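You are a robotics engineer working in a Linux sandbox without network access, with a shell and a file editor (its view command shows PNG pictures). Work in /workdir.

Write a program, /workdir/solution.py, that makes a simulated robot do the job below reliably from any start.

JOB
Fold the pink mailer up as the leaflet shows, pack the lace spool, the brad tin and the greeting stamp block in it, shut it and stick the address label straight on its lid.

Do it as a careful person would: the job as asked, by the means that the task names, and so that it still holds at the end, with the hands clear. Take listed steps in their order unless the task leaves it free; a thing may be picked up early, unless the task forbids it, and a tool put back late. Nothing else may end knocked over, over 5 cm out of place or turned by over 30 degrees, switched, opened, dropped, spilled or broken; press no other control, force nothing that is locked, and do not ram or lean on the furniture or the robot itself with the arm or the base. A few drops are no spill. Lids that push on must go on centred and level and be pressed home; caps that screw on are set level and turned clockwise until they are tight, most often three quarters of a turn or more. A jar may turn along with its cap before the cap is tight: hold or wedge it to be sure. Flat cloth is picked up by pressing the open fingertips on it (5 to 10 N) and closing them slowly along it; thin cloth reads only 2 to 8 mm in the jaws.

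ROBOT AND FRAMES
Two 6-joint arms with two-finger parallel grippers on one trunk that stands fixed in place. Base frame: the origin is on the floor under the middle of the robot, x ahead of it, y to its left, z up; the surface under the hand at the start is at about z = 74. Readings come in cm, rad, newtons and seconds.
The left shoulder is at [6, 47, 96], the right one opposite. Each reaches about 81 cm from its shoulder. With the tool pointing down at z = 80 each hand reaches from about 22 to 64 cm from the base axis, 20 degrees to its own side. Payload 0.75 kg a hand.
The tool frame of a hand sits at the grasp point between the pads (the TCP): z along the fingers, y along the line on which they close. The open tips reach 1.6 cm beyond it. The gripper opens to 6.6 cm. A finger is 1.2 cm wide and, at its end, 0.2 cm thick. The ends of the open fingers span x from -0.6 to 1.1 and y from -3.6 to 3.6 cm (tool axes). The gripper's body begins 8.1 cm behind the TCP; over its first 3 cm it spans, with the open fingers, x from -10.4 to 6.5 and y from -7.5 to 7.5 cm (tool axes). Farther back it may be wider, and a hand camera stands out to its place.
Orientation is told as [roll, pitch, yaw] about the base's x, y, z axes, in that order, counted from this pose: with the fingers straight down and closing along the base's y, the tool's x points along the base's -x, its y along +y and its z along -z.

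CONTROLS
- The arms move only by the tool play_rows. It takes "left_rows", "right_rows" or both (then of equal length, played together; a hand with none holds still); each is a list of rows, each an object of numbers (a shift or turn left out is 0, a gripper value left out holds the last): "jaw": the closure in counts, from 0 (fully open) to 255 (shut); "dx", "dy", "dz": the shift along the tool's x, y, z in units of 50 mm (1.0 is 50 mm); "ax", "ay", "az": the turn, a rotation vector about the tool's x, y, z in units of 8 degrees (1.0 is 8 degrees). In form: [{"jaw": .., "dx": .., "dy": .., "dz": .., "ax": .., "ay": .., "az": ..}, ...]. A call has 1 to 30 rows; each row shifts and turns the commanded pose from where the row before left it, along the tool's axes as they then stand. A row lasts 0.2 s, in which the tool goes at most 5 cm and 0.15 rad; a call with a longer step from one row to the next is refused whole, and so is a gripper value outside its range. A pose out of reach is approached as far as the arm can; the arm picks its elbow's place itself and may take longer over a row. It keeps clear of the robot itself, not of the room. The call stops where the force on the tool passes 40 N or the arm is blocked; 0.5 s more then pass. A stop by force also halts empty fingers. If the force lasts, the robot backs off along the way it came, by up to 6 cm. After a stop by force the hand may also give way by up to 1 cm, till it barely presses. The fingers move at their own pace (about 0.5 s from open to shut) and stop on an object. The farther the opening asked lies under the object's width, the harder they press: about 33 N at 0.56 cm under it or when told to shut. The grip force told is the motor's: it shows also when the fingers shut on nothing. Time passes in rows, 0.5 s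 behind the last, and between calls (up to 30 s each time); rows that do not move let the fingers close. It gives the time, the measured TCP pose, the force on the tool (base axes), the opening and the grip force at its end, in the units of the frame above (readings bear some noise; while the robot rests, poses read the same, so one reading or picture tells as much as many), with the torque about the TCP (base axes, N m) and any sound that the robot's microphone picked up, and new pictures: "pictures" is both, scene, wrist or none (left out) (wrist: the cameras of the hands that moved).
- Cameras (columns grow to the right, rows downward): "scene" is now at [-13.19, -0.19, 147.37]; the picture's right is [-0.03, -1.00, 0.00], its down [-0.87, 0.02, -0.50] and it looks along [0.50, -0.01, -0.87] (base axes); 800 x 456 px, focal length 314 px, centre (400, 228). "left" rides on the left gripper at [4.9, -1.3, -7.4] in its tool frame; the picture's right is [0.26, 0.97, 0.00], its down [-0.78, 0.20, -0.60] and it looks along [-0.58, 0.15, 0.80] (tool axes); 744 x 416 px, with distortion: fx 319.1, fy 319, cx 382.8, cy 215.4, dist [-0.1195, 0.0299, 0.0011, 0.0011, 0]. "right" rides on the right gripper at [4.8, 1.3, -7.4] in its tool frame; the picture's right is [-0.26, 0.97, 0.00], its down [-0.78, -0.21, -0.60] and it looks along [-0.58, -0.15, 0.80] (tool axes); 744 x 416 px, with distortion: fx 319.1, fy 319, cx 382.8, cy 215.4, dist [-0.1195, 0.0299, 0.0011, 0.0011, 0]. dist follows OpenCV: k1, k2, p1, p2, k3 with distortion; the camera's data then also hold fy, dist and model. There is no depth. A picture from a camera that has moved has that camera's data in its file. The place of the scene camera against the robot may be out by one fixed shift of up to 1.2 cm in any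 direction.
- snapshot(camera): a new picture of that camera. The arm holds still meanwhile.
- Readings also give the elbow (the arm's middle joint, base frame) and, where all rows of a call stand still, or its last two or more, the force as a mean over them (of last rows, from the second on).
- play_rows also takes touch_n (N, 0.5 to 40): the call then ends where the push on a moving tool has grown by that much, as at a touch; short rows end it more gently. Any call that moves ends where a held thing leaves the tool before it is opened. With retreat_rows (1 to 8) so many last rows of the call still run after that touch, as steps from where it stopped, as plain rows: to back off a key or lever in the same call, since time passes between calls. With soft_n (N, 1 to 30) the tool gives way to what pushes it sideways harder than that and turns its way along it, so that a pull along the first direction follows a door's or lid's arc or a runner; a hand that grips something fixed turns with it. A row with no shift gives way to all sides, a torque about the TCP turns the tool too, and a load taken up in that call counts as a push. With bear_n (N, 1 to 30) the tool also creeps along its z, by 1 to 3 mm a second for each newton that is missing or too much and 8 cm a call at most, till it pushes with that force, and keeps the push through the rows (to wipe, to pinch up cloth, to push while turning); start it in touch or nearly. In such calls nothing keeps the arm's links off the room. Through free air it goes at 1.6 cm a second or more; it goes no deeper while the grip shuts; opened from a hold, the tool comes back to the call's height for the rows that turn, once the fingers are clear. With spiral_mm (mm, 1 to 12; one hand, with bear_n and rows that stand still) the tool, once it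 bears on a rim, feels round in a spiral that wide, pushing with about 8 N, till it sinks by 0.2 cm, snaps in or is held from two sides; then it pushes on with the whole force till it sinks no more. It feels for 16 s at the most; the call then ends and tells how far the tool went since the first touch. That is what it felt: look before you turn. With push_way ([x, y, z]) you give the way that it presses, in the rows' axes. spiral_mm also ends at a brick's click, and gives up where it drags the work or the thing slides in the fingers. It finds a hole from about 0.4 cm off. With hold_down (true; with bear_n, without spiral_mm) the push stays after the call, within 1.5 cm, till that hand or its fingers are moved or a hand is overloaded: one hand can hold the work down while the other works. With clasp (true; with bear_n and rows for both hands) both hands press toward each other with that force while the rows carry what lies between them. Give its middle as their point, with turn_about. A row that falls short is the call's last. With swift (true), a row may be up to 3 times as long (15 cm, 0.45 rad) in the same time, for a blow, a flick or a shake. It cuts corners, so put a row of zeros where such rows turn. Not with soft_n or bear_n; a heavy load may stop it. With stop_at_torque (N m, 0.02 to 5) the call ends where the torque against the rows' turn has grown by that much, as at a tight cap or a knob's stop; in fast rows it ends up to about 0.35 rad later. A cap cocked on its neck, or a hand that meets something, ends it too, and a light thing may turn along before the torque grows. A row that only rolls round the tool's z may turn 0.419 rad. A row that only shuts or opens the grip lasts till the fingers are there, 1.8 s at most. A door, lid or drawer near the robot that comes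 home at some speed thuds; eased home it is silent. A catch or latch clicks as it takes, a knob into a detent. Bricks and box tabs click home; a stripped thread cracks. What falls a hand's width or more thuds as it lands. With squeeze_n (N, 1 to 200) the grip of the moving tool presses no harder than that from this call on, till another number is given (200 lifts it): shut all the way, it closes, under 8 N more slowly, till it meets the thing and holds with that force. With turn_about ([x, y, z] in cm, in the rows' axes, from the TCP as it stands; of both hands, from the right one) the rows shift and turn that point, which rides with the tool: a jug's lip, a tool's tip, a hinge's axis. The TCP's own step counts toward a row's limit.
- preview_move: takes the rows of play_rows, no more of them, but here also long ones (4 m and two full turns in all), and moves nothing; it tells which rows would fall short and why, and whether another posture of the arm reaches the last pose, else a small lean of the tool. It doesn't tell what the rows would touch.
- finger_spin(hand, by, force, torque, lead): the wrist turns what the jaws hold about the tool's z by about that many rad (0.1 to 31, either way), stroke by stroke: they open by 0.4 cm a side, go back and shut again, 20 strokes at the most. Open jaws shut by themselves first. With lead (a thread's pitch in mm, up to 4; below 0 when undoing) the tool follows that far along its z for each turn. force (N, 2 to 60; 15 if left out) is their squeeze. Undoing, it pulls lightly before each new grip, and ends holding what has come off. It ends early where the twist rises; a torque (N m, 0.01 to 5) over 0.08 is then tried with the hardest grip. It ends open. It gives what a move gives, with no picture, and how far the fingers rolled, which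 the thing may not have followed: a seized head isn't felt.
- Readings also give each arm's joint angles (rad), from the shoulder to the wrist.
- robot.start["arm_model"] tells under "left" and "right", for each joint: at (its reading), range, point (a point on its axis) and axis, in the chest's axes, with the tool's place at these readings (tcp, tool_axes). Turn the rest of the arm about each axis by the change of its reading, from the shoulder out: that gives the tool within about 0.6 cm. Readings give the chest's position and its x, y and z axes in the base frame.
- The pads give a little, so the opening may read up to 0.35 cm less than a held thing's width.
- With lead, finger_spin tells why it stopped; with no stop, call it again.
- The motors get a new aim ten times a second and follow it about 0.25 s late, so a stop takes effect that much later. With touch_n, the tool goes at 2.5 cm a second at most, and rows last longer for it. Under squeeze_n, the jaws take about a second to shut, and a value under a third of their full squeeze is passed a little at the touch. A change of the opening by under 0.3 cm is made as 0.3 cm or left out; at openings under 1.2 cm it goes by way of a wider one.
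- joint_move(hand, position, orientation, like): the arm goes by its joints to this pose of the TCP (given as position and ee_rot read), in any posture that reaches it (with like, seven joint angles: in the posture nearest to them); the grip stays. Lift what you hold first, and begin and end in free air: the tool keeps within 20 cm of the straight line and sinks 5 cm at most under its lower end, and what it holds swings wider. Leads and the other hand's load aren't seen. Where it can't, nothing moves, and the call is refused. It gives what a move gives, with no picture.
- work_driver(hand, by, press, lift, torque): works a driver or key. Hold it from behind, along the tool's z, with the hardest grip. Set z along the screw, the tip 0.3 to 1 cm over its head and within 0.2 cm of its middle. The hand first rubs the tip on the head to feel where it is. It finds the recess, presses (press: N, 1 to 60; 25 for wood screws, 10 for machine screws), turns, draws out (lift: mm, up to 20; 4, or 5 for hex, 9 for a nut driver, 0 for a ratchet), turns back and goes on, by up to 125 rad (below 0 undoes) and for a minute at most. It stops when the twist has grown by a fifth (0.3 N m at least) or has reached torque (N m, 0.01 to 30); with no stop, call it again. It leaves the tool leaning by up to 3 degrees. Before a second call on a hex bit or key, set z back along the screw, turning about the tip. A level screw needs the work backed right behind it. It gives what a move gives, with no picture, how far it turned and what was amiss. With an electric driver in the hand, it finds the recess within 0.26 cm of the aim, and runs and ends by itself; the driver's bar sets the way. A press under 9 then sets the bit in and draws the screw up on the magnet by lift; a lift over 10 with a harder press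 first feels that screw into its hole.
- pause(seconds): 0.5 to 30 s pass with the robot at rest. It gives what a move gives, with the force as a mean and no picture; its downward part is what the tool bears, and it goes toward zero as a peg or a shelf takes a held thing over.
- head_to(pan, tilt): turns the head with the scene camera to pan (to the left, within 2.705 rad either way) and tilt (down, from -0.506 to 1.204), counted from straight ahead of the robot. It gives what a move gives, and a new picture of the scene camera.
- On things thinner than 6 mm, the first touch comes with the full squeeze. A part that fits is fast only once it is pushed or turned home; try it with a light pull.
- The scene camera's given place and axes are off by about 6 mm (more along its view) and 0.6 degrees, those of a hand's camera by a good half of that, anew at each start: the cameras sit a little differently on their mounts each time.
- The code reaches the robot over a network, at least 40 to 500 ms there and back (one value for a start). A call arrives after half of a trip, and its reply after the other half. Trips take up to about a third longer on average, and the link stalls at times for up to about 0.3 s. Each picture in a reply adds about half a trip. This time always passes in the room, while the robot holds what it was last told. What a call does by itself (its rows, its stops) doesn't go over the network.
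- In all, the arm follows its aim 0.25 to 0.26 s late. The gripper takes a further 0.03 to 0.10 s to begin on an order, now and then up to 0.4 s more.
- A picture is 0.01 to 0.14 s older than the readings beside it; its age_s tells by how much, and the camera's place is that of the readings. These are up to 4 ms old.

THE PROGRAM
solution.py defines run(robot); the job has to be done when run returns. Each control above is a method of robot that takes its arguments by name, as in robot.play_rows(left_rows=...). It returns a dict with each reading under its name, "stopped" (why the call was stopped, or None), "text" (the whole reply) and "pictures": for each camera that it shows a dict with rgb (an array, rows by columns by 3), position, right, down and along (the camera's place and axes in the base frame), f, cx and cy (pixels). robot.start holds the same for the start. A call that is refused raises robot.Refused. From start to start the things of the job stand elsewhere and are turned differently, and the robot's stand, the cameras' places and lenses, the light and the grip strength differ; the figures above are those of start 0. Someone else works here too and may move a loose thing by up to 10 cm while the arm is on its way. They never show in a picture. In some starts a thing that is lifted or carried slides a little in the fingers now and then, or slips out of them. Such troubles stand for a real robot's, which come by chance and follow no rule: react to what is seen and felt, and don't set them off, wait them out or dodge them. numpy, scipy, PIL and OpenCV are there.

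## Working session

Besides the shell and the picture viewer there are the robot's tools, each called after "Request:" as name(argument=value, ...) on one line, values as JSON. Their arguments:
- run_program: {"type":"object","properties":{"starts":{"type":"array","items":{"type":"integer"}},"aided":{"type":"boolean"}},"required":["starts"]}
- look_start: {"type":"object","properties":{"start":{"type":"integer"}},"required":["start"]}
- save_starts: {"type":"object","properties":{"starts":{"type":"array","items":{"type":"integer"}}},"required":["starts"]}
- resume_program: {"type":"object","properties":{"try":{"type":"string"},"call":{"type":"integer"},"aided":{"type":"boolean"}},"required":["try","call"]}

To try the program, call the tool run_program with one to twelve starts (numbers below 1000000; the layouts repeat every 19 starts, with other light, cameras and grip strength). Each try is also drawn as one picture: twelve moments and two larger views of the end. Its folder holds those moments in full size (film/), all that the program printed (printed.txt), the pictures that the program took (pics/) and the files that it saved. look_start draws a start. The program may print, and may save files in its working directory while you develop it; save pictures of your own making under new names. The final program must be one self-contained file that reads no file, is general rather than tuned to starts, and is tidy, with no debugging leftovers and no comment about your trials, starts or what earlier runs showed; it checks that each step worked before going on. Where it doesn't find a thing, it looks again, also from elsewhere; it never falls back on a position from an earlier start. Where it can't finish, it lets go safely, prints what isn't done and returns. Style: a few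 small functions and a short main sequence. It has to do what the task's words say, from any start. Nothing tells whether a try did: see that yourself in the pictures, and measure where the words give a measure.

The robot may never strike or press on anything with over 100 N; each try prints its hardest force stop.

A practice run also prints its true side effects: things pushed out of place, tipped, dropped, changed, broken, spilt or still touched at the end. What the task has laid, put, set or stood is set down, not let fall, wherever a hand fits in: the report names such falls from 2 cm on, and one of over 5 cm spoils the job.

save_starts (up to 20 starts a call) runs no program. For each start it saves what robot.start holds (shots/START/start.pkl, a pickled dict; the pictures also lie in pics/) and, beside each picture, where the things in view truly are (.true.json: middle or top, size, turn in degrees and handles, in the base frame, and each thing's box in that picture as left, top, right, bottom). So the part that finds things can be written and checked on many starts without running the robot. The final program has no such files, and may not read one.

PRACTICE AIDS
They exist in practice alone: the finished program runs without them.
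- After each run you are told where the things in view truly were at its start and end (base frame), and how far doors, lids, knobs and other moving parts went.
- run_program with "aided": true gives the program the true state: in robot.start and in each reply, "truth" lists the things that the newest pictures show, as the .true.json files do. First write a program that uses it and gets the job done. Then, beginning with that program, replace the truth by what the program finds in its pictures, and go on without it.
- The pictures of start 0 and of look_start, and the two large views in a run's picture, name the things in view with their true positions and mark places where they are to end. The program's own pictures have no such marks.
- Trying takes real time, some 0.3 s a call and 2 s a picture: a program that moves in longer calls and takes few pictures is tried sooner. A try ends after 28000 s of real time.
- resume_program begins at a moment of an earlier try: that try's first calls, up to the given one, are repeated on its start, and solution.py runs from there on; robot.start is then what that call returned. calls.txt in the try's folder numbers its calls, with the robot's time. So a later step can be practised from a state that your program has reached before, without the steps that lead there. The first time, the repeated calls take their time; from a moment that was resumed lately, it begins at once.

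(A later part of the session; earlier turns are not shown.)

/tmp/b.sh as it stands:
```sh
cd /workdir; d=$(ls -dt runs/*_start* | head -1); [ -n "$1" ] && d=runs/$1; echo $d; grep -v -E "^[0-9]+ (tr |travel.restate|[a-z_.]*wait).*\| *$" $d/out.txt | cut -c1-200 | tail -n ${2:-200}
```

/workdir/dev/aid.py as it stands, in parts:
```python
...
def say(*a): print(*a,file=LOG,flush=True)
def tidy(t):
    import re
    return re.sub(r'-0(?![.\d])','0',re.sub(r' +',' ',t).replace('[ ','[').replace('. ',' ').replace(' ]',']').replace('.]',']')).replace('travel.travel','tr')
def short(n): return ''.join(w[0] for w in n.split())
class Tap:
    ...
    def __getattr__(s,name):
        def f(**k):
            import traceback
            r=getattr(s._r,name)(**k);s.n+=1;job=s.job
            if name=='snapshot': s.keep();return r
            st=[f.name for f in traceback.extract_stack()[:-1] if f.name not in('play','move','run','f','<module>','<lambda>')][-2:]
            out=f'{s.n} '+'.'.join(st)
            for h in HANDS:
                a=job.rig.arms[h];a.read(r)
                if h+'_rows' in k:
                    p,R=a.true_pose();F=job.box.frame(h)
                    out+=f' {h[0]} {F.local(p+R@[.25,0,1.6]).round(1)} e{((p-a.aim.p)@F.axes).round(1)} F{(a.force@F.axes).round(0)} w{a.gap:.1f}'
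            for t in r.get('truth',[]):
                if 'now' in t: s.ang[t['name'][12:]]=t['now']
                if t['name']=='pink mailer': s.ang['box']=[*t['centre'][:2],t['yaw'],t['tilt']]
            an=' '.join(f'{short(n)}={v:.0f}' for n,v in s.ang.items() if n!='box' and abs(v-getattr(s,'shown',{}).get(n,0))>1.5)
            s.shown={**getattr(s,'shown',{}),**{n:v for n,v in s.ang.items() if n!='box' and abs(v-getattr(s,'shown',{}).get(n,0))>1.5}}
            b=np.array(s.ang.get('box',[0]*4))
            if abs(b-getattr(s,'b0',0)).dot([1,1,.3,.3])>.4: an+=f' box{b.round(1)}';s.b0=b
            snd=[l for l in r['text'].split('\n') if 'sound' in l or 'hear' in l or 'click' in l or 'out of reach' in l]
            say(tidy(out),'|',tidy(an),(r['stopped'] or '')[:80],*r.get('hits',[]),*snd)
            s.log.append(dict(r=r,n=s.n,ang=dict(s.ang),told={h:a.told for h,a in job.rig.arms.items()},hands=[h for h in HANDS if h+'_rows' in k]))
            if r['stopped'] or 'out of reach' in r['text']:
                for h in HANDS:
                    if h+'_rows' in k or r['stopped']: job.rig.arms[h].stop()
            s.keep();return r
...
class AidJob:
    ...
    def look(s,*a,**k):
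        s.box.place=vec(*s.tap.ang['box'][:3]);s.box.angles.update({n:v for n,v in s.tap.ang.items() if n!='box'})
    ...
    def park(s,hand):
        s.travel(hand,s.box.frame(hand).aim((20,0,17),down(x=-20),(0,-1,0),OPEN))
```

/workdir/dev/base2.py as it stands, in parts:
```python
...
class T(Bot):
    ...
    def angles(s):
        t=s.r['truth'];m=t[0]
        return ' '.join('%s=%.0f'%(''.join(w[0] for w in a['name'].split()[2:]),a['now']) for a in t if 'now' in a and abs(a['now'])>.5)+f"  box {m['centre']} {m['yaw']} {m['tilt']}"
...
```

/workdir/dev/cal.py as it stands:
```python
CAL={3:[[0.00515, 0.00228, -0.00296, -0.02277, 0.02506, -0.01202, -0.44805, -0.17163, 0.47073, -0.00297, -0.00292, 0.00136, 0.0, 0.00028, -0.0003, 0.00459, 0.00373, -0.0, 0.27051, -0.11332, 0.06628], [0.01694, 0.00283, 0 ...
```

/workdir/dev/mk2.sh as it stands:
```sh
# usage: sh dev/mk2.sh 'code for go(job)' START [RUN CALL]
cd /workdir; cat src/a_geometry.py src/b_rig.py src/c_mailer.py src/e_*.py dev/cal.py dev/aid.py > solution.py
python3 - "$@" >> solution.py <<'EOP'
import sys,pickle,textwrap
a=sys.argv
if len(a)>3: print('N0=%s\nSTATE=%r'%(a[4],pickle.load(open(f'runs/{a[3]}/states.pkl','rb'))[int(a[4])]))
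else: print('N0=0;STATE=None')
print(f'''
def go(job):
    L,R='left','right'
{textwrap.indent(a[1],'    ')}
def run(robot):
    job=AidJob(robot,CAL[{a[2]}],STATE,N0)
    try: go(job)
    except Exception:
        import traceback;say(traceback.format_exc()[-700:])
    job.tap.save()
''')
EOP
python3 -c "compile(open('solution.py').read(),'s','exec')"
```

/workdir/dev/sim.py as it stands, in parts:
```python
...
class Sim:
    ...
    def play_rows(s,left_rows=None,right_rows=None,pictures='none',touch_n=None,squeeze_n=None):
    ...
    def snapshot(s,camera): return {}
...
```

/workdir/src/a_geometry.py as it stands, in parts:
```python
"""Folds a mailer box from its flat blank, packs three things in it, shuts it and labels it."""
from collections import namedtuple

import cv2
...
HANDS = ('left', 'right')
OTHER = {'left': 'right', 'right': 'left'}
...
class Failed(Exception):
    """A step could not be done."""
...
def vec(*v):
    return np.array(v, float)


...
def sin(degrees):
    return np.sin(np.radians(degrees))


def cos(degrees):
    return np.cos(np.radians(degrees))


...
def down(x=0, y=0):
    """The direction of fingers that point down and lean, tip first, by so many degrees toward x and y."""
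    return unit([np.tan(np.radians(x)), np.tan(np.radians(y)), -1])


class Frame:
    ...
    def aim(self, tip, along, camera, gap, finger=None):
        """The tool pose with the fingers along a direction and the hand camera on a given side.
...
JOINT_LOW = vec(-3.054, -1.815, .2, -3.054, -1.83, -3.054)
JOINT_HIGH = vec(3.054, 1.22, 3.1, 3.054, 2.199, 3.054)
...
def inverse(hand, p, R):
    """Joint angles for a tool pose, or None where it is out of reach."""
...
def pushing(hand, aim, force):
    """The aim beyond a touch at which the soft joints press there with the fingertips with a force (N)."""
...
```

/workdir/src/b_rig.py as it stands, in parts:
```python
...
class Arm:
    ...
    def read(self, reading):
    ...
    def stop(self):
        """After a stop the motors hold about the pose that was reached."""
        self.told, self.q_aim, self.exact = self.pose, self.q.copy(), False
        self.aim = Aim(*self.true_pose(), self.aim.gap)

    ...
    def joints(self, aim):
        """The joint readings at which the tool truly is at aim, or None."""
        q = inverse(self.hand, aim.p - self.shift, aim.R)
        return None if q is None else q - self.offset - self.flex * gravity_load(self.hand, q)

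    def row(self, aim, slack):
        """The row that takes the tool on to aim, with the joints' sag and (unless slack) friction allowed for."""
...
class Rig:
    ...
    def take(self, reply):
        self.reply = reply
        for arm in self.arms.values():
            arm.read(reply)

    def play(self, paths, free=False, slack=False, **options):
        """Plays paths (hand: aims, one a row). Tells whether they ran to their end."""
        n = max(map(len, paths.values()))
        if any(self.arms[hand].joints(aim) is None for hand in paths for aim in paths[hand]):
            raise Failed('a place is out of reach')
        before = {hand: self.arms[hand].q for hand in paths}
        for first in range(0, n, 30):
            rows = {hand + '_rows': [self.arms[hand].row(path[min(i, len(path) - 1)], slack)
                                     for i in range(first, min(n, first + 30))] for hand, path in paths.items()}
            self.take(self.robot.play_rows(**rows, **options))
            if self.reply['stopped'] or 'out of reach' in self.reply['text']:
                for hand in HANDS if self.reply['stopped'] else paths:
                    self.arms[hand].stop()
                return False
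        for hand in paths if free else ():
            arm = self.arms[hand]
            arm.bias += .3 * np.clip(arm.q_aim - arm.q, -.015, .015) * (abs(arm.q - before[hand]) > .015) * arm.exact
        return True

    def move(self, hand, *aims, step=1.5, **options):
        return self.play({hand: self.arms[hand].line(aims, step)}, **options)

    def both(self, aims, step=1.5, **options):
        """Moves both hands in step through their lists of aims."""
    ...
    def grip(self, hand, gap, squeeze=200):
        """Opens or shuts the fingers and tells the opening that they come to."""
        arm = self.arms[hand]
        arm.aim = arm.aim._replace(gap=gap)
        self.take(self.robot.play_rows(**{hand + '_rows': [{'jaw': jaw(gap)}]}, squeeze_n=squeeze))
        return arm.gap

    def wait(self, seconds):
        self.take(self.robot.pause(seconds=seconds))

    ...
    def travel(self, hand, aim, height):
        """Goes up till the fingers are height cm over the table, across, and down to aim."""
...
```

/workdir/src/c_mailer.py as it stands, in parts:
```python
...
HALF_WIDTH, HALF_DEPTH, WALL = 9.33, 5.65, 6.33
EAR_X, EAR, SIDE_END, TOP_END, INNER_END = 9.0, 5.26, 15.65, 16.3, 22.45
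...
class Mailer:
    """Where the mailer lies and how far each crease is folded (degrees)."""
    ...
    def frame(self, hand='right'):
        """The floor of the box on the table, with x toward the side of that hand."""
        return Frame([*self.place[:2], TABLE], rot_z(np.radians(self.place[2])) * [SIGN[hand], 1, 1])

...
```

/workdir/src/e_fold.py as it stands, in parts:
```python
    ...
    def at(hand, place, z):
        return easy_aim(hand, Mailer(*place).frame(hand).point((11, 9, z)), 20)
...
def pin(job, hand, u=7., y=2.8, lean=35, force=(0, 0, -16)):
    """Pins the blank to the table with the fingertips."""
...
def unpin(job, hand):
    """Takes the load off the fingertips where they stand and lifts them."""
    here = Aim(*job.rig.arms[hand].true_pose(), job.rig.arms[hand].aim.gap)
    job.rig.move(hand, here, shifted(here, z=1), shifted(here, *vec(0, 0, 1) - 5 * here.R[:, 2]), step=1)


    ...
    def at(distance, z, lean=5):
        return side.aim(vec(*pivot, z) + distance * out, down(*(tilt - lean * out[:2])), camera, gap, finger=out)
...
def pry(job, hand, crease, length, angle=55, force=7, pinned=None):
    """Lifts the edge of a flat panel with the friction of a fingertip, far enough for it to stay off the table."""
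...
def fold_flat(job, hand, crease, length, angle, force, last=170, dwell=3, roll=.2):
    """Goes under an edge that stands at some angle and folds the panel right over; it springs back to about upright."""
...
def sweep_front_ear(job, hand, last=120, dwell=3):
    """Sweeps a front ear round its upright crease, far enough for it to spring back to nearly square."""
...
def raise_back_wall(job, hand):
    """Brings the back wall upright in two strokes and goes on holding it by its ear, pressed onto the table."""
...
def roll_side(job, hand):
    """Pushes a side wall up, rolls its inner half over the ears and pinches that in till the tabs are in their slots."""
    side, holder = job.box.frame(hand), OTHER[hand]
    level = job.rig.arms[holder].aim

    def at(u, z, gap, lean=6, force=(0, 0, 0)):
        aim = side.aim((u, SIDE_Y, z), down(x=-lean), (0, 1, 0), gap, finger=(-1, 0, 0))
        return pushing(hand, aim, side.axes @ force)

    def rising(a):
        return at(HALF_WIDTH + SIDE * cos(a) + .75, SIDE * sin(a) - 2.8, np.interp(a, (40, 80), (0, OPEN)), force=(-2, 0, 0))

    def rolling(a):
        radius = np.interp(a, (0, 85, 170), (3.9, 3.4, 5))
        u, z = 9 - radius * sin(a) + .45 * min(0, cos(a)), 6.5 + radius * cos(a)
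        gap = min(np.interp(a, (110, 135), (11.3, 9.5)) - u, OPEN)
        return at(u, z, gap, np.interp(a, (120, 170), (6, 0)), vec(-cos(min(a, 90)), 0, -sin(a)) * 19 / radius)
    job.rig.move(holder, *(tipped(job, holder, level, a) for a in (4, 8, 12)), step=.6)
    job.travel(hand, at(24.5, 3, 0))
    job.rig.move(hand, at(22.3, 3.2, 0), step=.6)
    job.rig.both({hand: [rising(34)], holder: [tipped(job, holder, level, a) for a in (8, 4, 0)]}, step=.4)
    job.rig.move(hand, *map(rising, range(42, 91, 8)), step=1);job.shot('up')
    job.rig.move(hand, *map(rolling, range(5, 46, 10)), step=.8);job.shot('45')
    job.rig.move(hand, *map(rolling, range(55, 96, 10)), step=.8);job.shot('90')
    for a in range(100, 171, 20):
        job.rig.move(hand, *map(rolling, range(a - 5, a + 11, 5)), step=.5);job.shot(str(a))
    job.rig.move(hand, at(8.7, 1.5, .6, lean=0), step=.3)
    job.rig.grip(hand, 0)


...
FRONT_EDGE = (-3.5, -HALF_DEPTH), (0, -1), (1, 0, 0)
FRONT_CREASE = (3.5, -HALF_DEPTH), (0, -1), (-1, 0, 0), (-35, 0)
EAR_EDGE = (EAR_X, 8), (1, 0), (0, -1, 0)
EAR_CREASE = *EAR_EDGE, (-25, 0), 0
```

View /workdir/runs/048_start0/film.png

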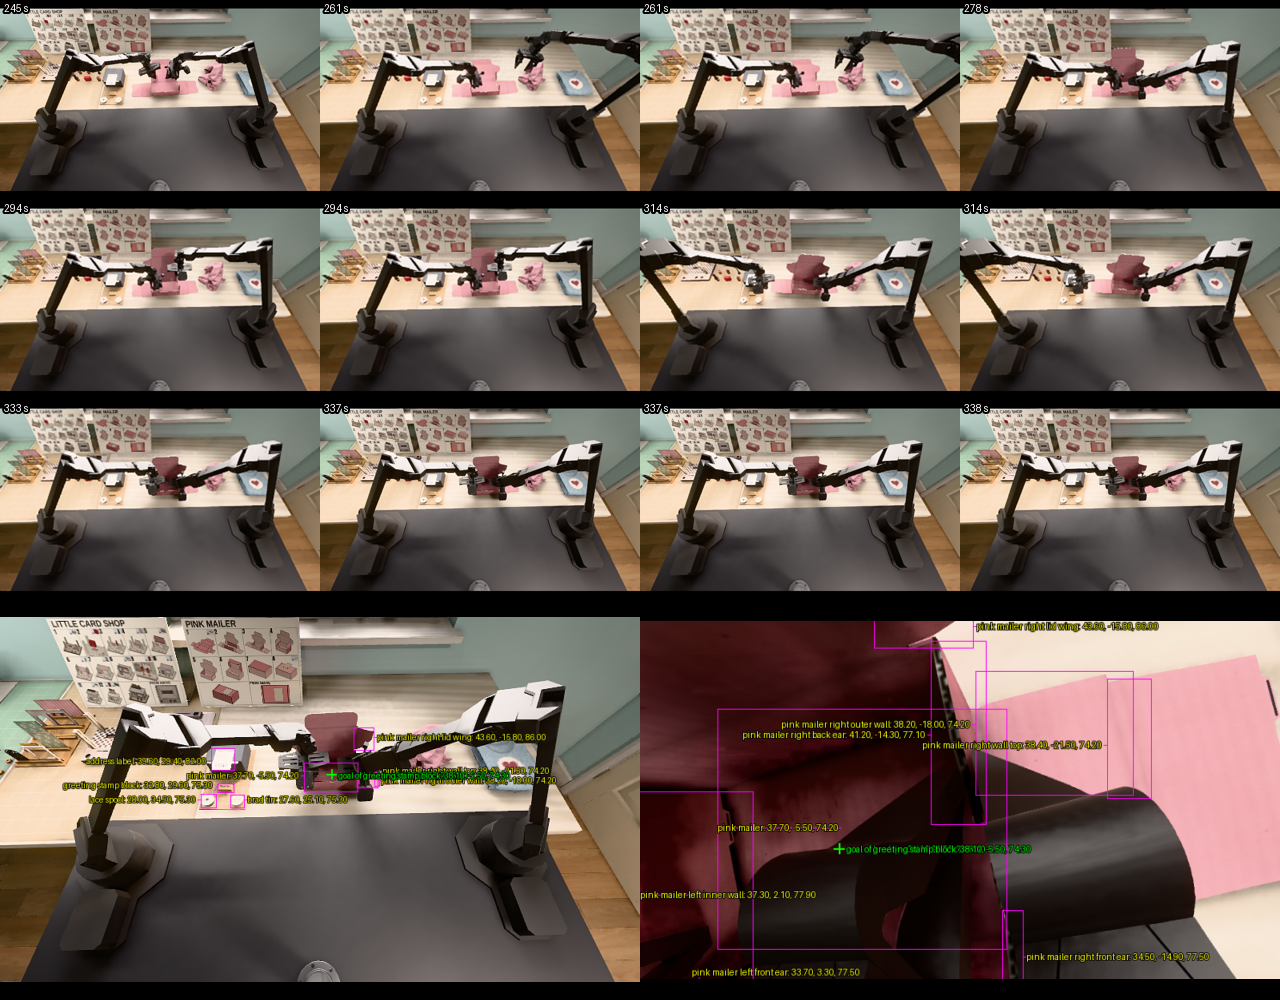

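```bash
cd /workdir && sh /tmp/b.sh 041_start0 | cut -c1-170; sh /tmp/b.sh 046_start0 | cut -c1-170 | head -20
```

```text
runs/041_start0
17 tr r [19.9 -0.2 17] e[-0.1 -0.2 0] F[-2 5 -1] w6.6 |  box[37.1 -5.2 -87 0] 
19 go.pin l [5 2.1 0.6] e[-1.2 1 2.6] F[-1 0 20] w0.0 |  
21 go.pry r [-3.4 -10 0.4] e[0.1 -0.3 0.6] F[10 -5 20] w6.6 |  
22 go.pry r [-3.5 -8.6 0.4] e[-0.7 -2 -0.1] F[8 -11 7] w6.6 |  
23 pry.both l [5.1 2.1 0.6] e[-0.5 3.9 3.6] F[-3 11 26] w0.0 r [-3.4 -8.5 0.4] e[-1.8 -4.4 -0.6] F[-5 -12 -2] w6.6 |  
24 go.pry r [-3.4 -6.6 5.1] e[-2.3 -3.8 0.4] F[4 -14 5] w6.6 | fw=47 
25 pry.both l [5.1 2.1 0.6] e[-1.2 1 2.6] F[1 -2 9] w0.0 r [-3.6 -10.3 5.1] e[-0.1 -0.1 0.1] F[-6 4 -2] w6.6 | fw=20 
27 go.unpin l [5.1 2.1 3.1] e[0.1 0 0] F[-5 3 -4] w0.0 |  
29 go.pin l [1.9 2.2 0.6] e[-1 2.2 3.2] F[-3 5 20] w0.0 |  
31 go.fold_flat r [3.4 0.6 4.1] e[-0.9 -0.9 0.1] F[6 -9 9] w6.6 | fw=138 lfe=-5 rfe=-5 
32 go.fold_flat r [3.4 1.1 3.5] e[-0.8 -0.7 0.6] F[4 -8 17] w6.6 | fw=152 lfe=-45 rfe=-45 
33 fold_flat.wait | fw=157 lfe=-66 rfe=-66 
34 go.fold_flat r [3.5 -4.8 8.8] e[0 0.1 0.2] F[-3 3 -3] w6.6 | fw=94 lfe=-37 rfe=-37 
36 go.unpin l [2.1 2.2 3] e[0.1 0 -0.1] F[-5 4 -3] w0.0 |  
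38 go.pin l [1.2 -3.6 0.5] e[-1.5 1.2 3.1] F[-4 3 20] w0.0 | fw=85 
40 go.sweep_front_ear r [5.9 -3 3.8] e[0.2 0.1 -0.1] F[4 -3 1] w0.0 | rfe=148 
42 go.sweep_front_ear r [10.6 -2.7 8.2] e[0.1 0.1 0.2] F[0 -1 -4] w0.0 | fw=81 rfe=85 
44 go.unpin l [1.2 -3.3 3.2] e[0.1 0.2 0.2] F[-5 4 -4] w0.0 |  
46 go.pin l [1.7 8.3 0.5] e[-1.1 1.2 3.1] F[-3 2 17] w0.0 |  
48 go.pry r [12 7.7 0.3] e[0 -0.2 0.5] F[5 -6 14] w6.6 |  
49 go.pry r [10.9 8 0.3] e[2 0.8 -0.1] F[13 -9 6] w6.6 |  
50 go.pry r [8.7 7.9 4.7] e[1.3 1.1 0.4] F[8 -4 8] w6.6 | rbe=56 
51 go.pry r [12.5 8 4.7] e[0 0 0.1] F[-4 6 -3] w6.6 | rbe=26 
53 go.fold_flat r [6.4 7.7 2.9] e[0.3 0.2 0.1] F[4 -4 2] w0.0 | rbe=136 
54 go.fold_flat r [5.6 7.7 1.9] e[0.1 0.1 0.1] F[3 -4 2] w0.0 | rbe=155 
56 go.fold_flat r [11.5 8.1 7.4] e[0 0.1 0.1] F[-1 5 -4] w0.0 | rbe=90 
58 go.unpin l [2 8.3 2.8] e[0.2 -0.1 -0.2] F[-5 5 -4] w0.0 |  
61 go.pin r [1.1 -3.7 0.6] e[-1.1 1.3 2.2] F[0 0 24] w0.0 |  
63 go.sweep_front_ear l [5.9 -3 4] e[0.2 0.4 0] F[5 -2 0] w0.0 | lfe=144 
65 go.sweep_front_ear l [10.5 -2.7 8.2] e[0 0.1 0.2] F[-1 0 -4] w0.0 | lfe=83 
67 go.unpin r [1 -3.6 3.2] e[-0.1 0.2 0.1] F[-2 3 -3] w0.0 |  
69 go.pin r [1.8 8.2 0.5] e[-0.7 1.3 2.4] F[0 1 23] w0.0 |  
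71 go.pry l [12.1 7.8 0.3] e[0.1 -0.2 0.5] F[11 -9 15] w6.6 |  
72 go.pry l [11 8.1 0.3] e[1.9 1.2 -0.3] F[19 -10 7] w6.6 |  
73 go.pry l [8.8 8 4.7] e[1 1.3 0.5] F[11 -6 7] w6.6 | lbe=57 
74 go.pry l [12.6 8.2 4.5] e[0.1 0.2 -0.1] F[-7 5 -2] w6.6 | lbe=25 
76 go.fold_flat l [6.4 7.7 3] e[0.2 0.3 0.1] F[5 -5 1] w0.0 | lbe=137 
77 go.fold_flat l [5.6 7.7 2] e[0.1 0.2 0.2] F[5 -4 2] w0.0 | lbe=155 
79 go.fold_flat l [11.5 7.9 7.2] e[0 -0.1 0] F[-5 5 -3] w0.0 | lbe=90 
runs/046_start0
80 tr l [20.1 0 17] e[0.1 0 0] F[-3 4 -1] w6.6 | lbe=90 rbe=90 fw=81 lfe=83 rfe=85 box[37.1 -5.2 -87 0] 
81 go.unpin r [3.9 8.1 6] e[-0.1 -0.1 0.1] F[-4 5 -4] w0.0 |  
84 raise_back_wall.pin l [2 0.9 0.5] e[-1.6 0.9 3.2] F[-1 1 25] w0.0 |  
87 raise_back_wall.grip r [9.1 8.9 3.2] e[0.1 -0.3 -0.2] F[3 -4 2] w0.2 |  
88 raise_back_wall.swing_back_wall r [9.1 4.3 4.6] e[0.4 0.6 0.1] F[1 1 6] w0.2 | bw=63 
90 raise_back_wall.swing_back_wall r [9.1 6.9 4.5] e[0 -0.2 -0.2] F[6 -5 2] w0.2 | bw=30 
91 raise_back_wall.grip r [9.1 6.9 4.5] e[0 -0.2 -0.2] F[0 -1 0] w2.5 |  
92 go.raise_back_wall r [9 7.1 4.6] e[0 0 -0.1] F[4 -7 1] w2.5 |  
93 raise_back_wall.grip r [9.1 7.1 4.7] e[0.1 0 0] F[4 -8 0] w0.2 |  
94 raise_back_wall.swing_back_wall r [9.1 5 4.9] e[-0.1 0.2 0.6] F[-3 2 4] w0.2 | bw=55 
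95 raise_back_wall.unpin l [4.1 0.7 5.9] e[0 -0.1 -0.1] F[-5 4 -3] w0.0 |  
97 raise_back_wall.swing_back_wall r [9 2.3 3.6] e[-0.8 0.5 1.4] F[2 -4 22] w0.2 | bw=91 
100 go.pry l [20.2 -2.6 0.4] e[0 0 0.6] F[6 -5 22] w6.6 |  
101 go.pry l [19.4 -2.4 0.3] e[1.6 0.7 -0.2] F[21 -8 15] w6.6 |  
102 go.pry l [15.5 -2.5 6.4] e[0.4 0.6 0.4] F[9 -4 11] w6.6 | lwt=4 liw=64 
103 go.pry l [20.6 -2.5 6.2] e[0 0.1 0] F[-4 4 -3] w6.6 | lwt=1 liw=30 
105 go.roll_side l [10.5 -2.6 9.7] e[0.1 0.3 0.1] F[6 -3 1] w6.0 | low=66 lwt=11 liw=64 box[37.6 -5.9 -87 0] 
106 go.roll_side l [7 -2.7 7.4] e[-1 0.1 2.1] F[4 -5 20] w5.0 | low=84 lwt=8 liw=82 
107 go.roll_side l [6.3 -2.7 7.4] e[-1.2 0.1 3] F[12 -8 28] w4.4 | lbe=102 low=91 lwt=22 liw=61 
```

```bash
cd /workdir && python3 -c "
import pickle
L=pickle.load(open('runs/048_start0/log.pkl','rb'))
for e in L:
    if e['r']['stopped']: print(e['r']['stopped']);print(e['r']['text'][:600]);print([k for k in e['r']])
import glob
seen=set()
for f in glob.glob('runs/*/log.pkl'):
    try:
      for e in pickle.load(open(f,'rb')):
        s=e['r']['stopped']
        if s and s[20:70] not in seen: seen.add(s[20:70]);print(f,s)
    except Exception as x: pass
"
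```

```text
stopped in row 4 (left hand): the held thing left the tool; the commanded pose is now the measured one
time: 332.5
left_position: [34.04, 2.7, 78.09]
left_ee_rot: [0.045, -0.019, -3.089]
left_ft_force: [-0.7, 0.7, 0.0]
left_moment: [-0.12, -0.09, -0.05]
left_gripper_width: 3.1
left_finger_force: 0.9
left_joint angles: [0.991, 0.798, 0.0, 1.281, 0.044, 1.031, -2.121]
left_elbow: [19.99, 25.5, 112.71]
right_position: [39.16, -13.59, 78.8]
right_ee_rot: [0.0, 0.668, -3.096]
right_ft_force: [-1.1, -1.4, 2.8]
right_moment: [0.03, 0.0, -0.02]
right_gripper_width: 0.19
right_finger_force: 32.8
right_joint angles: [1.007, 0.553, 0.0, 1.943, -1.216, 0.572, -1.141]
right_elbow: [17.11, -29.4, 118.4]
left
['stopped', 'text', 'time', 'left_position', 'left_ee_rot', 'left_ft_force', 'left_moment', 'left_gripper_width', 'left_finger_force', 'left_joint angles', 'left_elbow', 'right_position', 'right_ee_rot', 'right_ft_force', 'right_moment', 'right_gripper_width', 'right_finger_force', 'right_joint angles', 'right_elbow', "left joints allow a turn about the tool's z of", 'chest position', 'chest axes', 'head pan, tilt', 'stopped in row 4 (left hand)', 'truth', 'pictures']
runs/039_start0/log.pkl stopped in row 28 (right hand): the force on the tool passed its limit at 46 N (the readings are from after the stop); the commanded pose is now the measured one
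runs/046_start0/log.pkl stopped in row 4 (left hand): the force on the tool passed its limit at 42 N (the readings are from after the stop); the commanded pose is now the measured one
runs/048_start0/log.pkl stopped in row 4 (left hand): the held thing left the tool; the commanded pose is now the measured one
runs/032_start0/log.pkl stopped in row 10 (left hand): the force on the tool passed its limit at 40 N (the readings are from after the stop); the commanded pose is now the measured one
runs/024_start0/log.pkl stopped in row 2 (right hand): the force on the tool passed its limit at 49 N (the readings are from after the stop); the commanded pose is now the measured one
runs/038_start0/log.pkl stopped in row 3 (right hand): the arm was blocked (hand on the other arm); the commanded pose is now the measured one
runs/038_start0/log.pkl stopped in row 6 (right hand): the arm was blocked; the commanded pose is now the measured one
```

```bash
cd /workdir && python3 - <<'E'
import re
s=open('src/b_rig.py').read()
old=s[s.index("    def play(self, paths"):s.index("        for hand in paths if free")]
new='''    def play(self, paths, free=False, slack=False, **options):
        """Plays paths (hand: aims, one a row). Tells whether they ran to their end."""
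        n, done = max(map(len, paths.values())), 0
        if any(self.arms[hand].joints(aim) is None for hand in paths for aim in paths[hand]):
            raise Failed('a place is out of reach')
        before = {hand: arm.q for hand, arm in self.arms.items()}
        while done < n:
            rows = {hand + '_rows': [self.arms[hand].row(path[min(i, len(path) - 1)], slack)
                                     for i in range(done, min(n, done + 30))] for hand, path in paths.items()}
            self.take(self.robot.play_rows(**rows, **options))
            stopped = self.reply['stopped'] or ''
            if 'left the tool' in stopped:
                done += int(re.search(r'row (\\d+)', stopped)[1]) - 1
                paths = {hand: paths.get(hand, [arm.aim]) for hand, arm in self.arms.items()}
                for arm in self.arms.values():
                    arm.told, arm.exact = arm.pose, False
            elif stopped or 'out of reach' in self.reply['text']:
                for hand in HANDS if stopped else paths:
                    self.arms[hand].stop()
                return False
            else:
                done += 30
'''
s=s.replace(old,new);open('src/b_rig.py','w').write(s)
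s=open('src/a_geometry.py').read().replace("from collections import namedtuple\n","import re\nfrom collections import namedtuple\n");open('src/a_geometry.py','w').write(s)
s=open('dev/aid.py').read().replace("            if r['stopped'] or 'out of reach' in r['text']:","            if (r['stopped'] and 'left the tool' not in r['stopped']) or 'out of reach' in r['text']:");open('dev/aid.py','w').write(s)
s=open('src/e_fold.py').read().replace("at(22.3, 3.2, 0), step=.6)","at(23, 3.2, 0), step=.6)");open('src/e_fold.py','w').write(s)
E
cat > /tmp/x.txt <<'E'
job.park(R);t=pin(job,L,u=5,y=2);pry(job,R,FRONT_EDGE,WALL,48,15,t);job.look()
job.park(R);unpin(job,L);pin(job,L,u=2,y=2.2,force=(0,-3,-17));job.look()
fold_flat(job,R,FRONT_CREASE,WALL,job.box.angles['front wall'],6,152,20);job.look()
for h in (R,L):
    o=OTHER[h]
    job.park(R);unpin(job,L)
    if h==L: job.park(L)
    pin(job,o,u=1,y=-3.0,lean=25,force=(0,0,-19));job.look();sweep_front_ear(job,h);job.look()
    job.park(h);unpin(job,o);pin(job,o,u=1.5,y=8,lean=25);job.look()
    pry(job,h,EAR_EDGE,EAR);job.look();fold_flat(job,h,EAR_CREASE,EAR,job.box.angles[h+' back ear'],3,150,roll=-.1);job.look()
job.park(L);unpin(job,R);job.park(R);raise_back_wall(job,R);job.look()
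roll_side(job,L);job.look()
job.tap.snapshot(camera='scene')
job.rig.grip(L,3)
E
sh dev/mk2.sh "$(cat /tmp/x.txt)" 0 026_start0 16
```

```text
(no output)
```

Request:
resume_program(try="026_start0", call=16, aided=true)

```text
start 0: the program ran to its end; ended at 341 s after 97 calls; force stops 0; side effects: swap box right back ear is still touched; swap box left side is still touched; swap box left inner is still touched; picture: runs/049_start0/film.png
truly, at the start (base frame, cm): pink mailer middle [31.5, -7.0, 74.1], turned -54.0 degrees; lace spool middle [28.0, 34.5, 75.3], turned 88.0 degrees; pink mailer inside top [31.9, -6.8, 74.3], turned -54.0 degrees; brad tin middle [27.6, 25.1, 75.3], turned -92.0 degrees; greeting stamp block middle [32.8, 29.6, 75.3], turned -92.0 degrees; address label middle [39.6, 29.4, 82.0], turned -92.0 degrees; pink mailer back wall middle [38.6, -1.8, 74.1], turned to -0.0 degrees (shut 90.0, open 0.0); pink mailer left back ear middle [31.7, 7.4, 74.1], turned to 0.0 degrees (shut 90.0, open 0.0); pink mailer lid middle [45.6, 3.3, 74.1], turned to -0.0 degrees (shut 90.0, open 0.0); pink mailer left outer wall middle [24.1, 3.0, 74.1], turned to -0.0 degrees (shut 90.0, open 0.0); pink mailer right back ear middle [45.3, -11.1, 74.1], turned to 0.0 degrees (shut 90.0, open 0.0); pink mailer front wall middle [24.5, -12.2, 74.1], turned to 0.0 degrees (shut 90.0, open 0.0); pink mailer left lid wing middle [39.4, 11.8, 74.1], turned to 0.0 degrees (shut 90.0, open 0.0); pink mailer right outer wall middle [39.0, -17.1, 74.1], turned to -0.0 degrees (shut 90.0, open 0.0); pink mailer left wall top middle [22.1, 5.8, 74.1], turned to 0.0 degrees (shut 90.0, open 0.0); pink mailer right lid wing middle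 [51.9, -5.1, 74.1], turned to 0.0 degrees (shut 90.0, open 0.0)
truly, at the end (base frame, cm): pink mailer middle [38.4, -5.8, 74.2], turned -87.0 degrees; lace spool middle [28.0, 34.5, 75.3], turned 88.0 degrees; pink mailer inside top [38.8, -5.8, 74.3], turned -87.0 degrees; brad tin middle [27.6, 25.1, 75.3], turned -92.0 degrees; greeting stamp block middle [32.8, 29.6, 75.3], turned -92.0 degrees; address label middle [39.6, 29.4, 82.0], turned -92.0 degrees; pink mailer right back ear middle [42.0, -14.5, 77.1], turned to 92.7 degrees (shut 90.0, open 0.0); pink mailer left inner wall middle [38.0, 1.5, 79.2], turned to 147.8 degrees (shut 90.0, open 0.0); pink mailer right front ear middle [35.6, -15.1, 77.3], turned to 85.9 degrees (shut 90.0, open 0.0); pink mailer left outer wall middle [37.9, 3.6, 77.3], turned to 88.6 degrees (shut 90.0, open 0.0); pink mailer right outer wall middle [39.1, -18.3, 74.2], turned to 0.7 degrees (shut 90.0, open 0.0); pink mailer left back ear middle [41.0, 3.4, 77.1], turned to 89.5 degrees (shut 90.0, open 0.0); pink mailer right wall top middle [39.3, -21.7, 74.2], turned to -0.0 degrees (shut 90.0, open 0.0); pink mailer front wall middle [32.6, -6.1, 77.3], turned to 86.6 degrees (shut 90.0, open 0.0); pink mailer right lid wing middle [45.2, -16.0, 85.9], turned to 0.1 degrees (shut 90.0, open 0.0); pink mailer back wall middle [44.0, -5.5, 77.3], turned to 91.6 degrees (shut 90.0, open 0.0)
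truly, parts that move: pink mailer back wall turns from 90 (shut) to 0 (open) degrees: -0 at the start, -0 to 92.4 on the way, 91.6 at the end; pink mailer left back ear turns from 90 (shut) to 0 (open) degrees: 0 at the start, 0 to 156.4 on the way, 89.5 at the end; pink mailer lid turns from 90 (shut) to 0 (open) degrees: -0 at the start, -0 to 0.1 on the way, 0.1 at the end; pink mailer left outer wall turns from 90 (shut) to 0 (open) degrees: -0 at the start, -0 to 88.6 on the way, 88.6 at the end; pink mailer right back ear turns from 90 (shut) to 0 (open) degrees: 0 at the start, 0 to 155.4 on the way, 92.7 at the end; pink mailer front wall turns from 90 (shut) to 0 (open) degrees: 0 at the start, 0 to 158.3 on the way, 86.6 at the end; pink mailer left lid wing turns from 90 (shut) to 0 (open) degrees: 0 at the start, -3.1 to 3.9 on the way, 3.9 at the end; pink mailer right outer wall turns from 90 (shut) to 0 (open) degrees: -0 at the start, -0 to 10.6 on the way, 0.7 at the end
```

```bash
sh /tmp/b.sh | cut -c1-170
```

```text
runs/049_start0
17 tr r [20 -0.1 17.1] e[0 -0.1 0.1] F[-2 5 -1] w6.6 |  box[37.1 -5.2 -87 0] 
19 go.pin l [5 2.2 0.6] e[-1.2 1.1 2.6] F[-3 3 19] w0.0 |  
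21 go.pry r [-3.5 -9.9 0.4] e[-0.1 -0.2 0.7] F[9 -5 18] w6.6 |  
22 go.pry r [-3.4 -8.5 0.4] e[-0.7 -2 -0.1] F[11 -12 7] w6.6 |  
23 pry.both l [5 2.2 0.6] e[-0.5 4 3.6] F[-2 11 23] w0.0 r [-3.4 -8.5 0.4] e[-1.9 -4.3 -0.6] F[-4 -12 -4] w6.6 |  
24 go.pry r [-3.4 -6.5 5.1] e[-2.3 -3.7 0.5] F[3 -14 7] w6.6 | fw=48 
25 pry.both l [5 2.2 0.6] e[-1.2 1.1 2.6] F[0 -1 10] w0.0 r [-3.6 -10.2 5] e[-0.1 0 0] F[-7 4 -1] w6.6 | fw=20 
27 go.unpin l [8 2.1 5.7] e[0.1 0.1 -0.1] F[-4 4 -3] w0.0 |  
29 go.pin l [1.9 2.1 0.6] e[-1.1 2.1 3.2] F[-3 5 19] w0.0 |  
31 go.fold_flat r [3.5 0.5 4.1] e[-0.8 -0.9 0.1] F[5 -10 11] w6.6 | fw=138 lfe=-5 rfe=-5 
32 go.fold_flat r [3.4 1.2 3.4] e[-0.8 -0.6 0.5] F[3 -7 15] w6.6 | fw=154 lfe=-54 rfe=-54 
33 fold_flat.wait | fw=158 lfe=-70 rfe=-70 
34 go.fold_flat r [3.5 -4.7 8.8] e[0 0.1 0.2] F[-3 3 -3] w6.6 | fw=95 lfe=-39 rfe=-39 
36 go.unpin l [4.9 2.2 5.6] e[0.1 0 -0.1] F[-5 4 -4] w0.0 |  
38 go.pin l [1.2 -2.7 0.5] e[-1.5 1.2 3.1] F[-3 2 19] w0.0 | fw=92 
40 go.sweep_front_ear r [5.9 -2.9 3.8] e[0.2 0.2 -0.1] F[4 -2 2] w0.0 | fw=89 rfe=151 
42 go.sweep_front_ear r [10.5 -2.7 8.2] e[0 0.1 0.2] F[0 0 -3] w0.0 | fw=84 rfe=86 
44 go.unpin l [3.4 -2.6 6.1] e[0.1 0.1 0] F[-5 4 -3] w0.0 |  
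46 go.pin l [1.7 8.4 0.5] e[-1.1 1.3 3.1] F[-6 5 20] w0.0 |  
48 go.pry r [12 7.9 0.3] e[0 -0.1 0.5] F[5 -7 18] w6.6 |  
49 go.pry r [10.9 8 0.3] e[2 0.8 -0.1] F[13 -10 7] w6.6 |  
50 go.pry r [8.6 8 4.7] e[1.3 1.2 0.4] F[9 -4 5] w6.6 | rbe=56 
51 go.pry r [12.5 8.1 4.7] e[0 0 0.1] F[-4 6 -3] w6.6 | rbe=25 
53 go.fold_flat r [6.4 7.7 2.9] e[0.3 0.2 0] F[3 -4 2] w0.0 | rbe=137 
54 go.fold_flat r [5.6 7.7 1.9] e[0.2 0.1 0.1] F[3 -3 3] w0.0 | rbe=155 
56 go.fold_flat r [11.5 8 7.3] e[0 0 0.1] F[-3 5 -2] w0.0 | rbe=90 
58 go.unpin l [3.9 8.4 6] e[0.1 0 0] F[-6 5 -3] w0.0 |  
61 go.pin r [1 -2.8 0.6] e[-1.1 1.3 2.3] F[1 0 25] w0.0 |  
63 go.sweep_front_ear l [5.9 -2.9 4.1] e[0.2 0.5 0.1] F[5 -3 1] w0.0 | fw=89 lfe=151 
65 go.sweep_front_ear l [10.5 -2.7 8.4] e[-0.1 0.1 0.4] F[-1 1 -4] w0.0 | fw=84 lfe=87 
67 go.unpin r [3.1 -2.8 6.2] e[0 0 0.1] F[-3 3 -4] w0.0 |  
69 go.pin r [1.7 8.1 0.5] e[-0.8 1.2 2.4] F[0 2 25] w0.0 |  
71 go.pry l [12 8 0.3] e[0.1 0 0.5] F[8 -6 13] w6.6 |  
72 go.pry l [11 8 0.3] e[1.8 1.1 -0.2] F[20 -11 7] w6.6 |  
73 go.pry l [8.6 7.9 4.8] e[0.9 1.3 0.6] F[10 -5 7] w6.6 | lbe=58 
74 go.pry l [12.5 8.2 4.5] e[0.1 0.1 0] F[-7 6 -2] w6.6 | lbe=26 
76 go.fold_flat l [6.3 7.7 3] e[0.1 0.2 0.1] F[6 -4 1] w0.0 | lbe=138 
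77 go.fold_flat l [5.6 7.7 2] e[0 0.1 0.2] F[5 -5 2] w0.0 | lbe=155 
79 go.fold_flat l [11.5 8 7.3] e[0 0 0] F[-4 5 -3] w0.0 | lbe=91 
81 go.unpin r [3.8 8 6] e[0 -0.1 0] F[-4 6 -3] w0.0 |  
84 raise_back_wall.pin l [1.9 0.9 0.5] e[-1.7 0.9 3.2] F[-4 4 24] w0.0 |  
87 raise_back_wall.grip r [9.1 9.1 3.2] e[0.1 -0.1 -0.1] F[-2 4 6] w0.2 |  
88 raise_back_wall.swing_back_wall r [9 4.4 4.7] e[0.4 0.6 0.2] F[2 -1 8] w0.2 | bw=63 
90 raise_back_wall.swing_back_wall r [9 7.1 4.6] e[0 0 -0.1] F[5 -6 3] w0.2 | bw=29 
91 raise_back_wall.grip r [9 7.1 4.6] e[0 0 -0.1] F[0 0 0] w2.5 |  
92 go.raise_back_wall r [9.1 7.4 4.7] e[0.1 0.2 0] F[5 -7 1] w2.5 |  
93 raise_back_wall.grip r [9 7.4 4.7] e[0 0.2 0.1] F[5 -7 0] w0.2 |  
94 raise_back_wall.swing_back_wall r [9 5.2 5.1] e[-0.2 0.4 0.7] F[-4 4 3] w0.2 | bw=54 
95 raise_back_wall.unpin l [4.1 0.8 5.9] e[0.1 -0.1 -0.1] F[-6 4 -3] w0.0 |  
97 raise_back_wall.swing_back_wall r [8.8 2.5 3.7] e[-1 0.7 1.5] F[0 -4 21] w0.2 | bw=92 rbe=93 box[37.4 -5.1 -86 0] 
98 go.roll_side r [9.5 2.3 3.7] e[-0.7 0.8 1.7] F[1 -4 13] w0.2 | row=10 box[37.5 -5.2 -86 10] 
99 tr l [24.6 -2.6 5.8] e[0.1 0 -0.2] F[-1 1 2] w0.0 | rbe=90 
101 go.roll_side l [23.4 -2.5 3] e[0.4 0.2 -0.2] F[6 -4 2] w0.0 |  
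102 roll_side.both l [21 -2.4 4.4] e[0.4 0.4 -0.2] F[6 -2 1] w0.0 r [8.9 2.3 3.6] e[-0.9 0.9 1.5] F[6 -6 22] w0.2 | low=15 row=1 lwt=23 liw=15 box[37.5 -5 -86 0] 
103 go.roll_side l [13.2 -2.5 10] e[0.2 0.3 -0.1] F[5 -3 1] w6.6 | lwt=43 box[38.4 -5.8 -87 0] 
104 go.roll_side l [8.3 -2.8 8.9] e[-0.1 0.4 0.3] F[3 -2 4] w4.9 | low=77 rbe=92 llw=-3 lwt=55 liw=18 
105 go.roll_side l [8.2 -2.7 5.8] e[-0.4 0.1 0.6] F[1 0 6] w5.9 | low=74 lwt=64 liw=50 
106 go.roll_side l [8 -2.5 5.2] e[-0.5 0.2 1] F[1 -1 11] w6.2 | low=76 lwt=49 liw=70 
107 go.roll_side l [7.3 -2.5 4.7] e[-0.5 0.2 1.6] F[11 -6 18] w4.6 | low=81 lwt=13 liw=112 lfe=89 
108 go.roll_side l [7.3 -2.5 4.4] e[-0.7 0.2 2.2] F[11 -7 24] w3.8 | low=86 lwt=-5 liw=133 
109 go.roll_side l [7.2 -2.5 4.3] e[-1.3 0.1 2.8] F[8 -6 25] w3.7 | fw=86 lwt=-11 liw=140 
110 go.roll_side l [7.3 -2.4 4.3] e[-1.6 0.1 2.8] F[-5 2 17] w3.5 | low=88 lwt=-13 liw=142 
111 roll_side.grip l [7.3 -2.4 4.3] e[-1.6 0.1 2.8] F[-5 1 17] w3.5 |  
113 go.grip l [8 -3.6 4.3] e[-1.6 0.1 2.8] F[3 -2 0] w3.4 | llw=4  left hand out of reach, approached as far as the arm can: row 1 (row 1: the arm can't take that pose fr
```

```bash
cd /workdir && cat > /tmp/k.py <<'E'
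exec(open('/workdir/src/a_geometry.py').read());exec(open('/workdir/src/c_mailer.py').read())
np.set_printoptions(precision=0,suppress=True,linewidth=200)
JOINT_LOW[:]=-9;JOINT_HIGH[:]=9
for hand in HANDS:
  for cy in(-8,-3):
    F=Mailer(37.3,cy,-90).frame(hand)
    for u,z in((25,4),(20,8),(14,11),(9,3)):
      out=[]
      for lean in (0,10,20,28):
        for cam in((0,1,0),(-.6,1,0)):
          a=F.aim((u,-2.6,z),down(x=-lean),cam,0);q=inverse(hand,a.p,a.R)
          out.append('%4d,%3d,%4d'%tuple(np.degrees(q[3:])) if q is not None else 'none')
      print(hand[0],cy,u,' | '.join(out))
E
python3 /tmp/k.py
```

```text
l -8 25    0, 47,-133 |    0, 47,-164 |   12, 37,-146 |   12, 37,-177 |   31, 30,-167 |   31, 30, 162 |   52, 29, 170 |   52, 29, 141
l -8 20    0, 58,-129 |    0, 57,-160 |    9, 47,-138 |    9, 47,-168 |   23, 38,-152 |   23, 37, 177 |   40, 33,-170 |   40, 33, 161
l -8 14    0, 68,-124 |    0, 68,-155 |    7, 56,-130 |    7, 56,-161 |   18, 45,-141 |   18, 45,-171 |   31, 38,-154 |   31, 37, 177
l -8 9    0, 65,-121 |    0, 65,-152 |    7, 51,-128 |    7, 51,-158 |   18, 38,-139 |   19, 38,-169 |   34, 30,-155 |   34, 30, 175
l -3 25    0, 43,-138 |    0, 43,-169 |   13, 35,-154 |   13, 35, 174 |   34, 30,-177 |   35, 30, 152 |   54, 30, 160 |   54, 30, 132
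l -3 20    0, 53,-133 |    0, 53,-164 |   10, 44,-144 |   10, 44,-175 |   26, 36,-161 |   26, 36, 168 |   43, 33, 179 |   43, 33, 151
l -3 14    0, 63,-128 |    0, 63,-159 |    8, 52,-136 |    8, 52,-166 |   20, 42,-148 |   20, 42,-178 |   35, 37,-163 |   35, 37, 168
l -3 9    0, 58,-124 |    0, 57,-155 |    8, 45,-132 |    8, 45,-163 |   22, 34,-147 |   23, 34,-177 |   41, 28,-167 |   42, 28, 164
r -8 25    0, 37,-153 |    0, 37, 175 |   17, 33,-174 |   17, 33, 154 |   37, 33, 161 |   37, 33, 131 |   50, 36, 144 |   50, 36, 116
r -8 20    0, 47,-146 |    0, 46,-177 |   13, 40,-161 |   13, 40, 167 |   30, 38, 178 |   30, 38, 148 |   45, 38, 161 |   45, 38, 132
r -8 14    0, 55,-138 |    0, 55,-169 |   10, 47,-150 |   10, 47, 178 |   25, 41,-166 |   25, 41, 163 |   40, 39, 177 |   40, 39, 149
r -8 9    0, 46,-133 |    0, 46,-164 |   12, 36,-146 |   12, 36,-177 |   32, 29,-169 |   33, 29, 161 |   54, 28, 167 |   54, 28, 139
r -3 25    0, 39,-146 |    0, 39,-177 |   16, 33,-164 |   16, 33, 164 |   37, 31, 170 |   37, 31, 140 |   53, 33, 150 |   53, 33, 122
r -3 20    0, 49,-139 |    0, 49,-171 |   12, 41,-153 |   12, 41, 175 |   29, 36,-172 |   29, 36, 157 |   45, 36, 169 |   45, 36, 141
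r -3 14    0, 58,-133 |    0, 58,-164 |    9, 49,-143 |    9, 49,-174 |   23, 41,-157 |   23, 41, 172 |   38, 37,-173 |   38, 37, 157
r -3 9    0, 50,-129 |    0, 50,-160 |   10, 39,-139 |   10, 39,-170 |   28, 31,-158 |   28, 30, 171 |   49, 27, 178 |   49, 27, 150
```

```bash
cd /workdir && cat > /tmp/x.txt <<'E'
hand=R;side=job.box.frame(hand)
def at(angle, z=3.8, radius=3.7):
    return side.aim((EAR_X - .8 + radius * cos(angle), radius * sin(angle) - HALF_DEPTH, z), down(x=-20), (0, -1, 0), 0)
def against(angle):
    return pushing(hand, at(angle), side.axes @ vec(-3.5 * sin(angle), 3.5 * cos(angle), 0))
def p(t): say('   ',t,job.tap.ang['front wall'],job.tap.ang['right front ear'])
job.travel(hand, at(-89));p('tr')
for a in (-40,0,40,70,90,105,120): job.rig.move(hand,against(a-8),against(a),step=.8);p(a)
job.rig.wait(3);p('w')
for a in (100,85,70,50): job.rig.move(hand,at(a));p(a)
job.rig.move(hand,at(50,z=8));p('up')
def w(y): return side.aim((3.5,y,5.0),down(x=-20,y=15),(-1,0,0),0)
job.travel(hand,w(-8));p('behind')
for y in (-6.2,-5.6,-5.0,-8): job.rig.move(hand,w(y),step=.4);p(y)
job.rig.wait(10);p('w')
E
sh dev/mk2.sh "$(cat /tmp/x.txt)" 0 049_start0 38
```

```text
(no output)
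```

Request:
resume_program(try="049_start0", call=38, aided=true)

```text
start 0: the program ran to its end; ended at 165 s after 20 calls; force stops 0; side effects: swap box is still touched; picture: runs/050_start0/film.png
truly, at the start (base frame, cm): pink mailer middle [31.5, -7.0, 74.1], turned -54.0 degrees; lace spool middle [28.0, 34.5, 75.3], turned 88.0 degrees; pink mailer inside top [31.9, -6.8, 74.3], turned -54.0 degrees; brad tin middle [27.6, 25.1, 75.3], turned -92.0 degrees; greeting stamp block middle [32.8, 29.6, 75.3], turned -92.0 degrees; address label middle [39.6, 29.4, 82.0], turned -92.0 degrees; pink mailer back wall middle [38.6, -1.8, 74.1], turned to -0.0 degrees (shut 90.0, open 0.0); pink mailer left back ear middle [31.7, 7.4, 74.1], turned to 0.0 degrees (shut 90.0, open 0.0); pink mailer lid middle [45.6, 3.3, 74.1], turned to -0.0 degrees (shut 90.0, open 0.0); pink mailer left outer wall middle [24.1, 3.0, 74.1], turned to -0.0 degrees (shut 90.0, open 0.0); pink mailer right back ear middle [45.3, -11.1, 74.1], turned to 0.0 degrees (shut 90.0, open 0.0); pink mailer front wall middle [24.5, -12.2, 74.1], turned to 0.0 degrees (shut 90.0, open 0.0); pink mailer left lid wing middle [39.4, 11.8, 74.1], turned to 0.0 degrees (shut 90.0, open 0.0); pink mailer right outer wall middle [39.0, -17.1, 74.1], turned to -0.0 degrees (shut 90.0, open 0.0); pink mailer left wall top middle [22.1, 5.8, 74.1], turned to 0.0 degrees (shut 90.0, open 0.0); pink mailer right lid wing middle [51.9, -5.1, 74.1], turned to 0.0 degrees (shut 90.0, open 0.0)
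truly, at the end (base frame, cm): pink mailer middle [37.2, -5.1, 74.1], turned -87.0 degrees; lace spool middle [28.0, 34.5, 75.3], turned 88.0 degrees; pink mailer inside top [37.6, -5.1, 74.3], turned -87.0 degrees; brad tin middle [27.6, 25.1, 75.3], turned -92.0 degrees; greeting stamp block middle [32.8, 29.6, 75.3], turned -92.0 degrees; address label middle [39.6, 29.4, 82.0], turned -92.0 degrees; pink mailer front wall middle [31.7, -5.5, 77.3], turned to 92.4 degrees (shut 90.0, open 0.0); pink mailer left front ear middle [29.5, 5.3, 77.2], turned to -39.4 degrees (shut 90.0, open 0.0); pink mailer left outer wall middle [36.5, 7.3, 74.2], turned to 0.1 degrees (shut 90.0, open 0.0); pink mailer back wall middle [46.0, -4.6, 74.2], turned to 0.0 degrees (shut 90.0, open 0.0); pink mailer right outer wall middle [38.0, -17.6, 74.2], turned to 0.0 degrees (shut 90.0, open 0.0); pink mailer left wall top middle [36.2, 10.8, 74.2], turned to -0.0 degrees (shut 90.0, open 0.0); pink mailer left back ear middle [45.2, 6.9, 74.2], turned to 0.0 degrees (shut 90.0, open 0.0); pink mailer right wall top middle [38.2, -21.1, 74.2], turned to -0.0 degrees (shut 90.0, open 0.0); pink mailer right back ear middle [46.5, -16.1, 74.2], turned to 0.1 degrees (shut 90.0, open 0.0); pink mailer left inner wall middle [36.0, 14.2, 74.2], turned to -0.0 degrees (shut 90.0, open 0.0)
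truly, parts that move: pink mailer back wall turns from 90 (shut) to 0 (open) degrees: -0 at the start, -0 to -0 on the way, 0 at the end; pink mailer left back ear turns from 90 (shut) to 0 (open) degrees: 0 at the start, 0 to 0 on the way, 0 at the end; pink mailer lid turns from 90 (shut) to 0 (open) degrees: -0 at the start, -0 to -0 on the way, -0 at the end; pink mailer left outer wall turns from 90 (shut) to 0 (open) degrees: -0 at the start, -0 to 0.1 on the way, 0.1 at the end; pink mailer right back ear turns from 90 (shut) to 0 (open) degrees: 0 at the start, 0 to 0.1 on the way, 0.1 at the end; pink mailer front wall turns from 90 (shut) to 0 (open) degrees: 0 at the start, 0 to 158.3 on the way, 92.4 at the end; pink mailer left lid wing turns from 90 (shut) to 0 (open) degrees: 0 at the start, 0 to 0.1 on the way, 0.1 at the end; pink mailer right outer wall turns from 90 (shut) to 0 (open) degrees: -0 at the start, -0 to -0 on the way, 0 at the end
```

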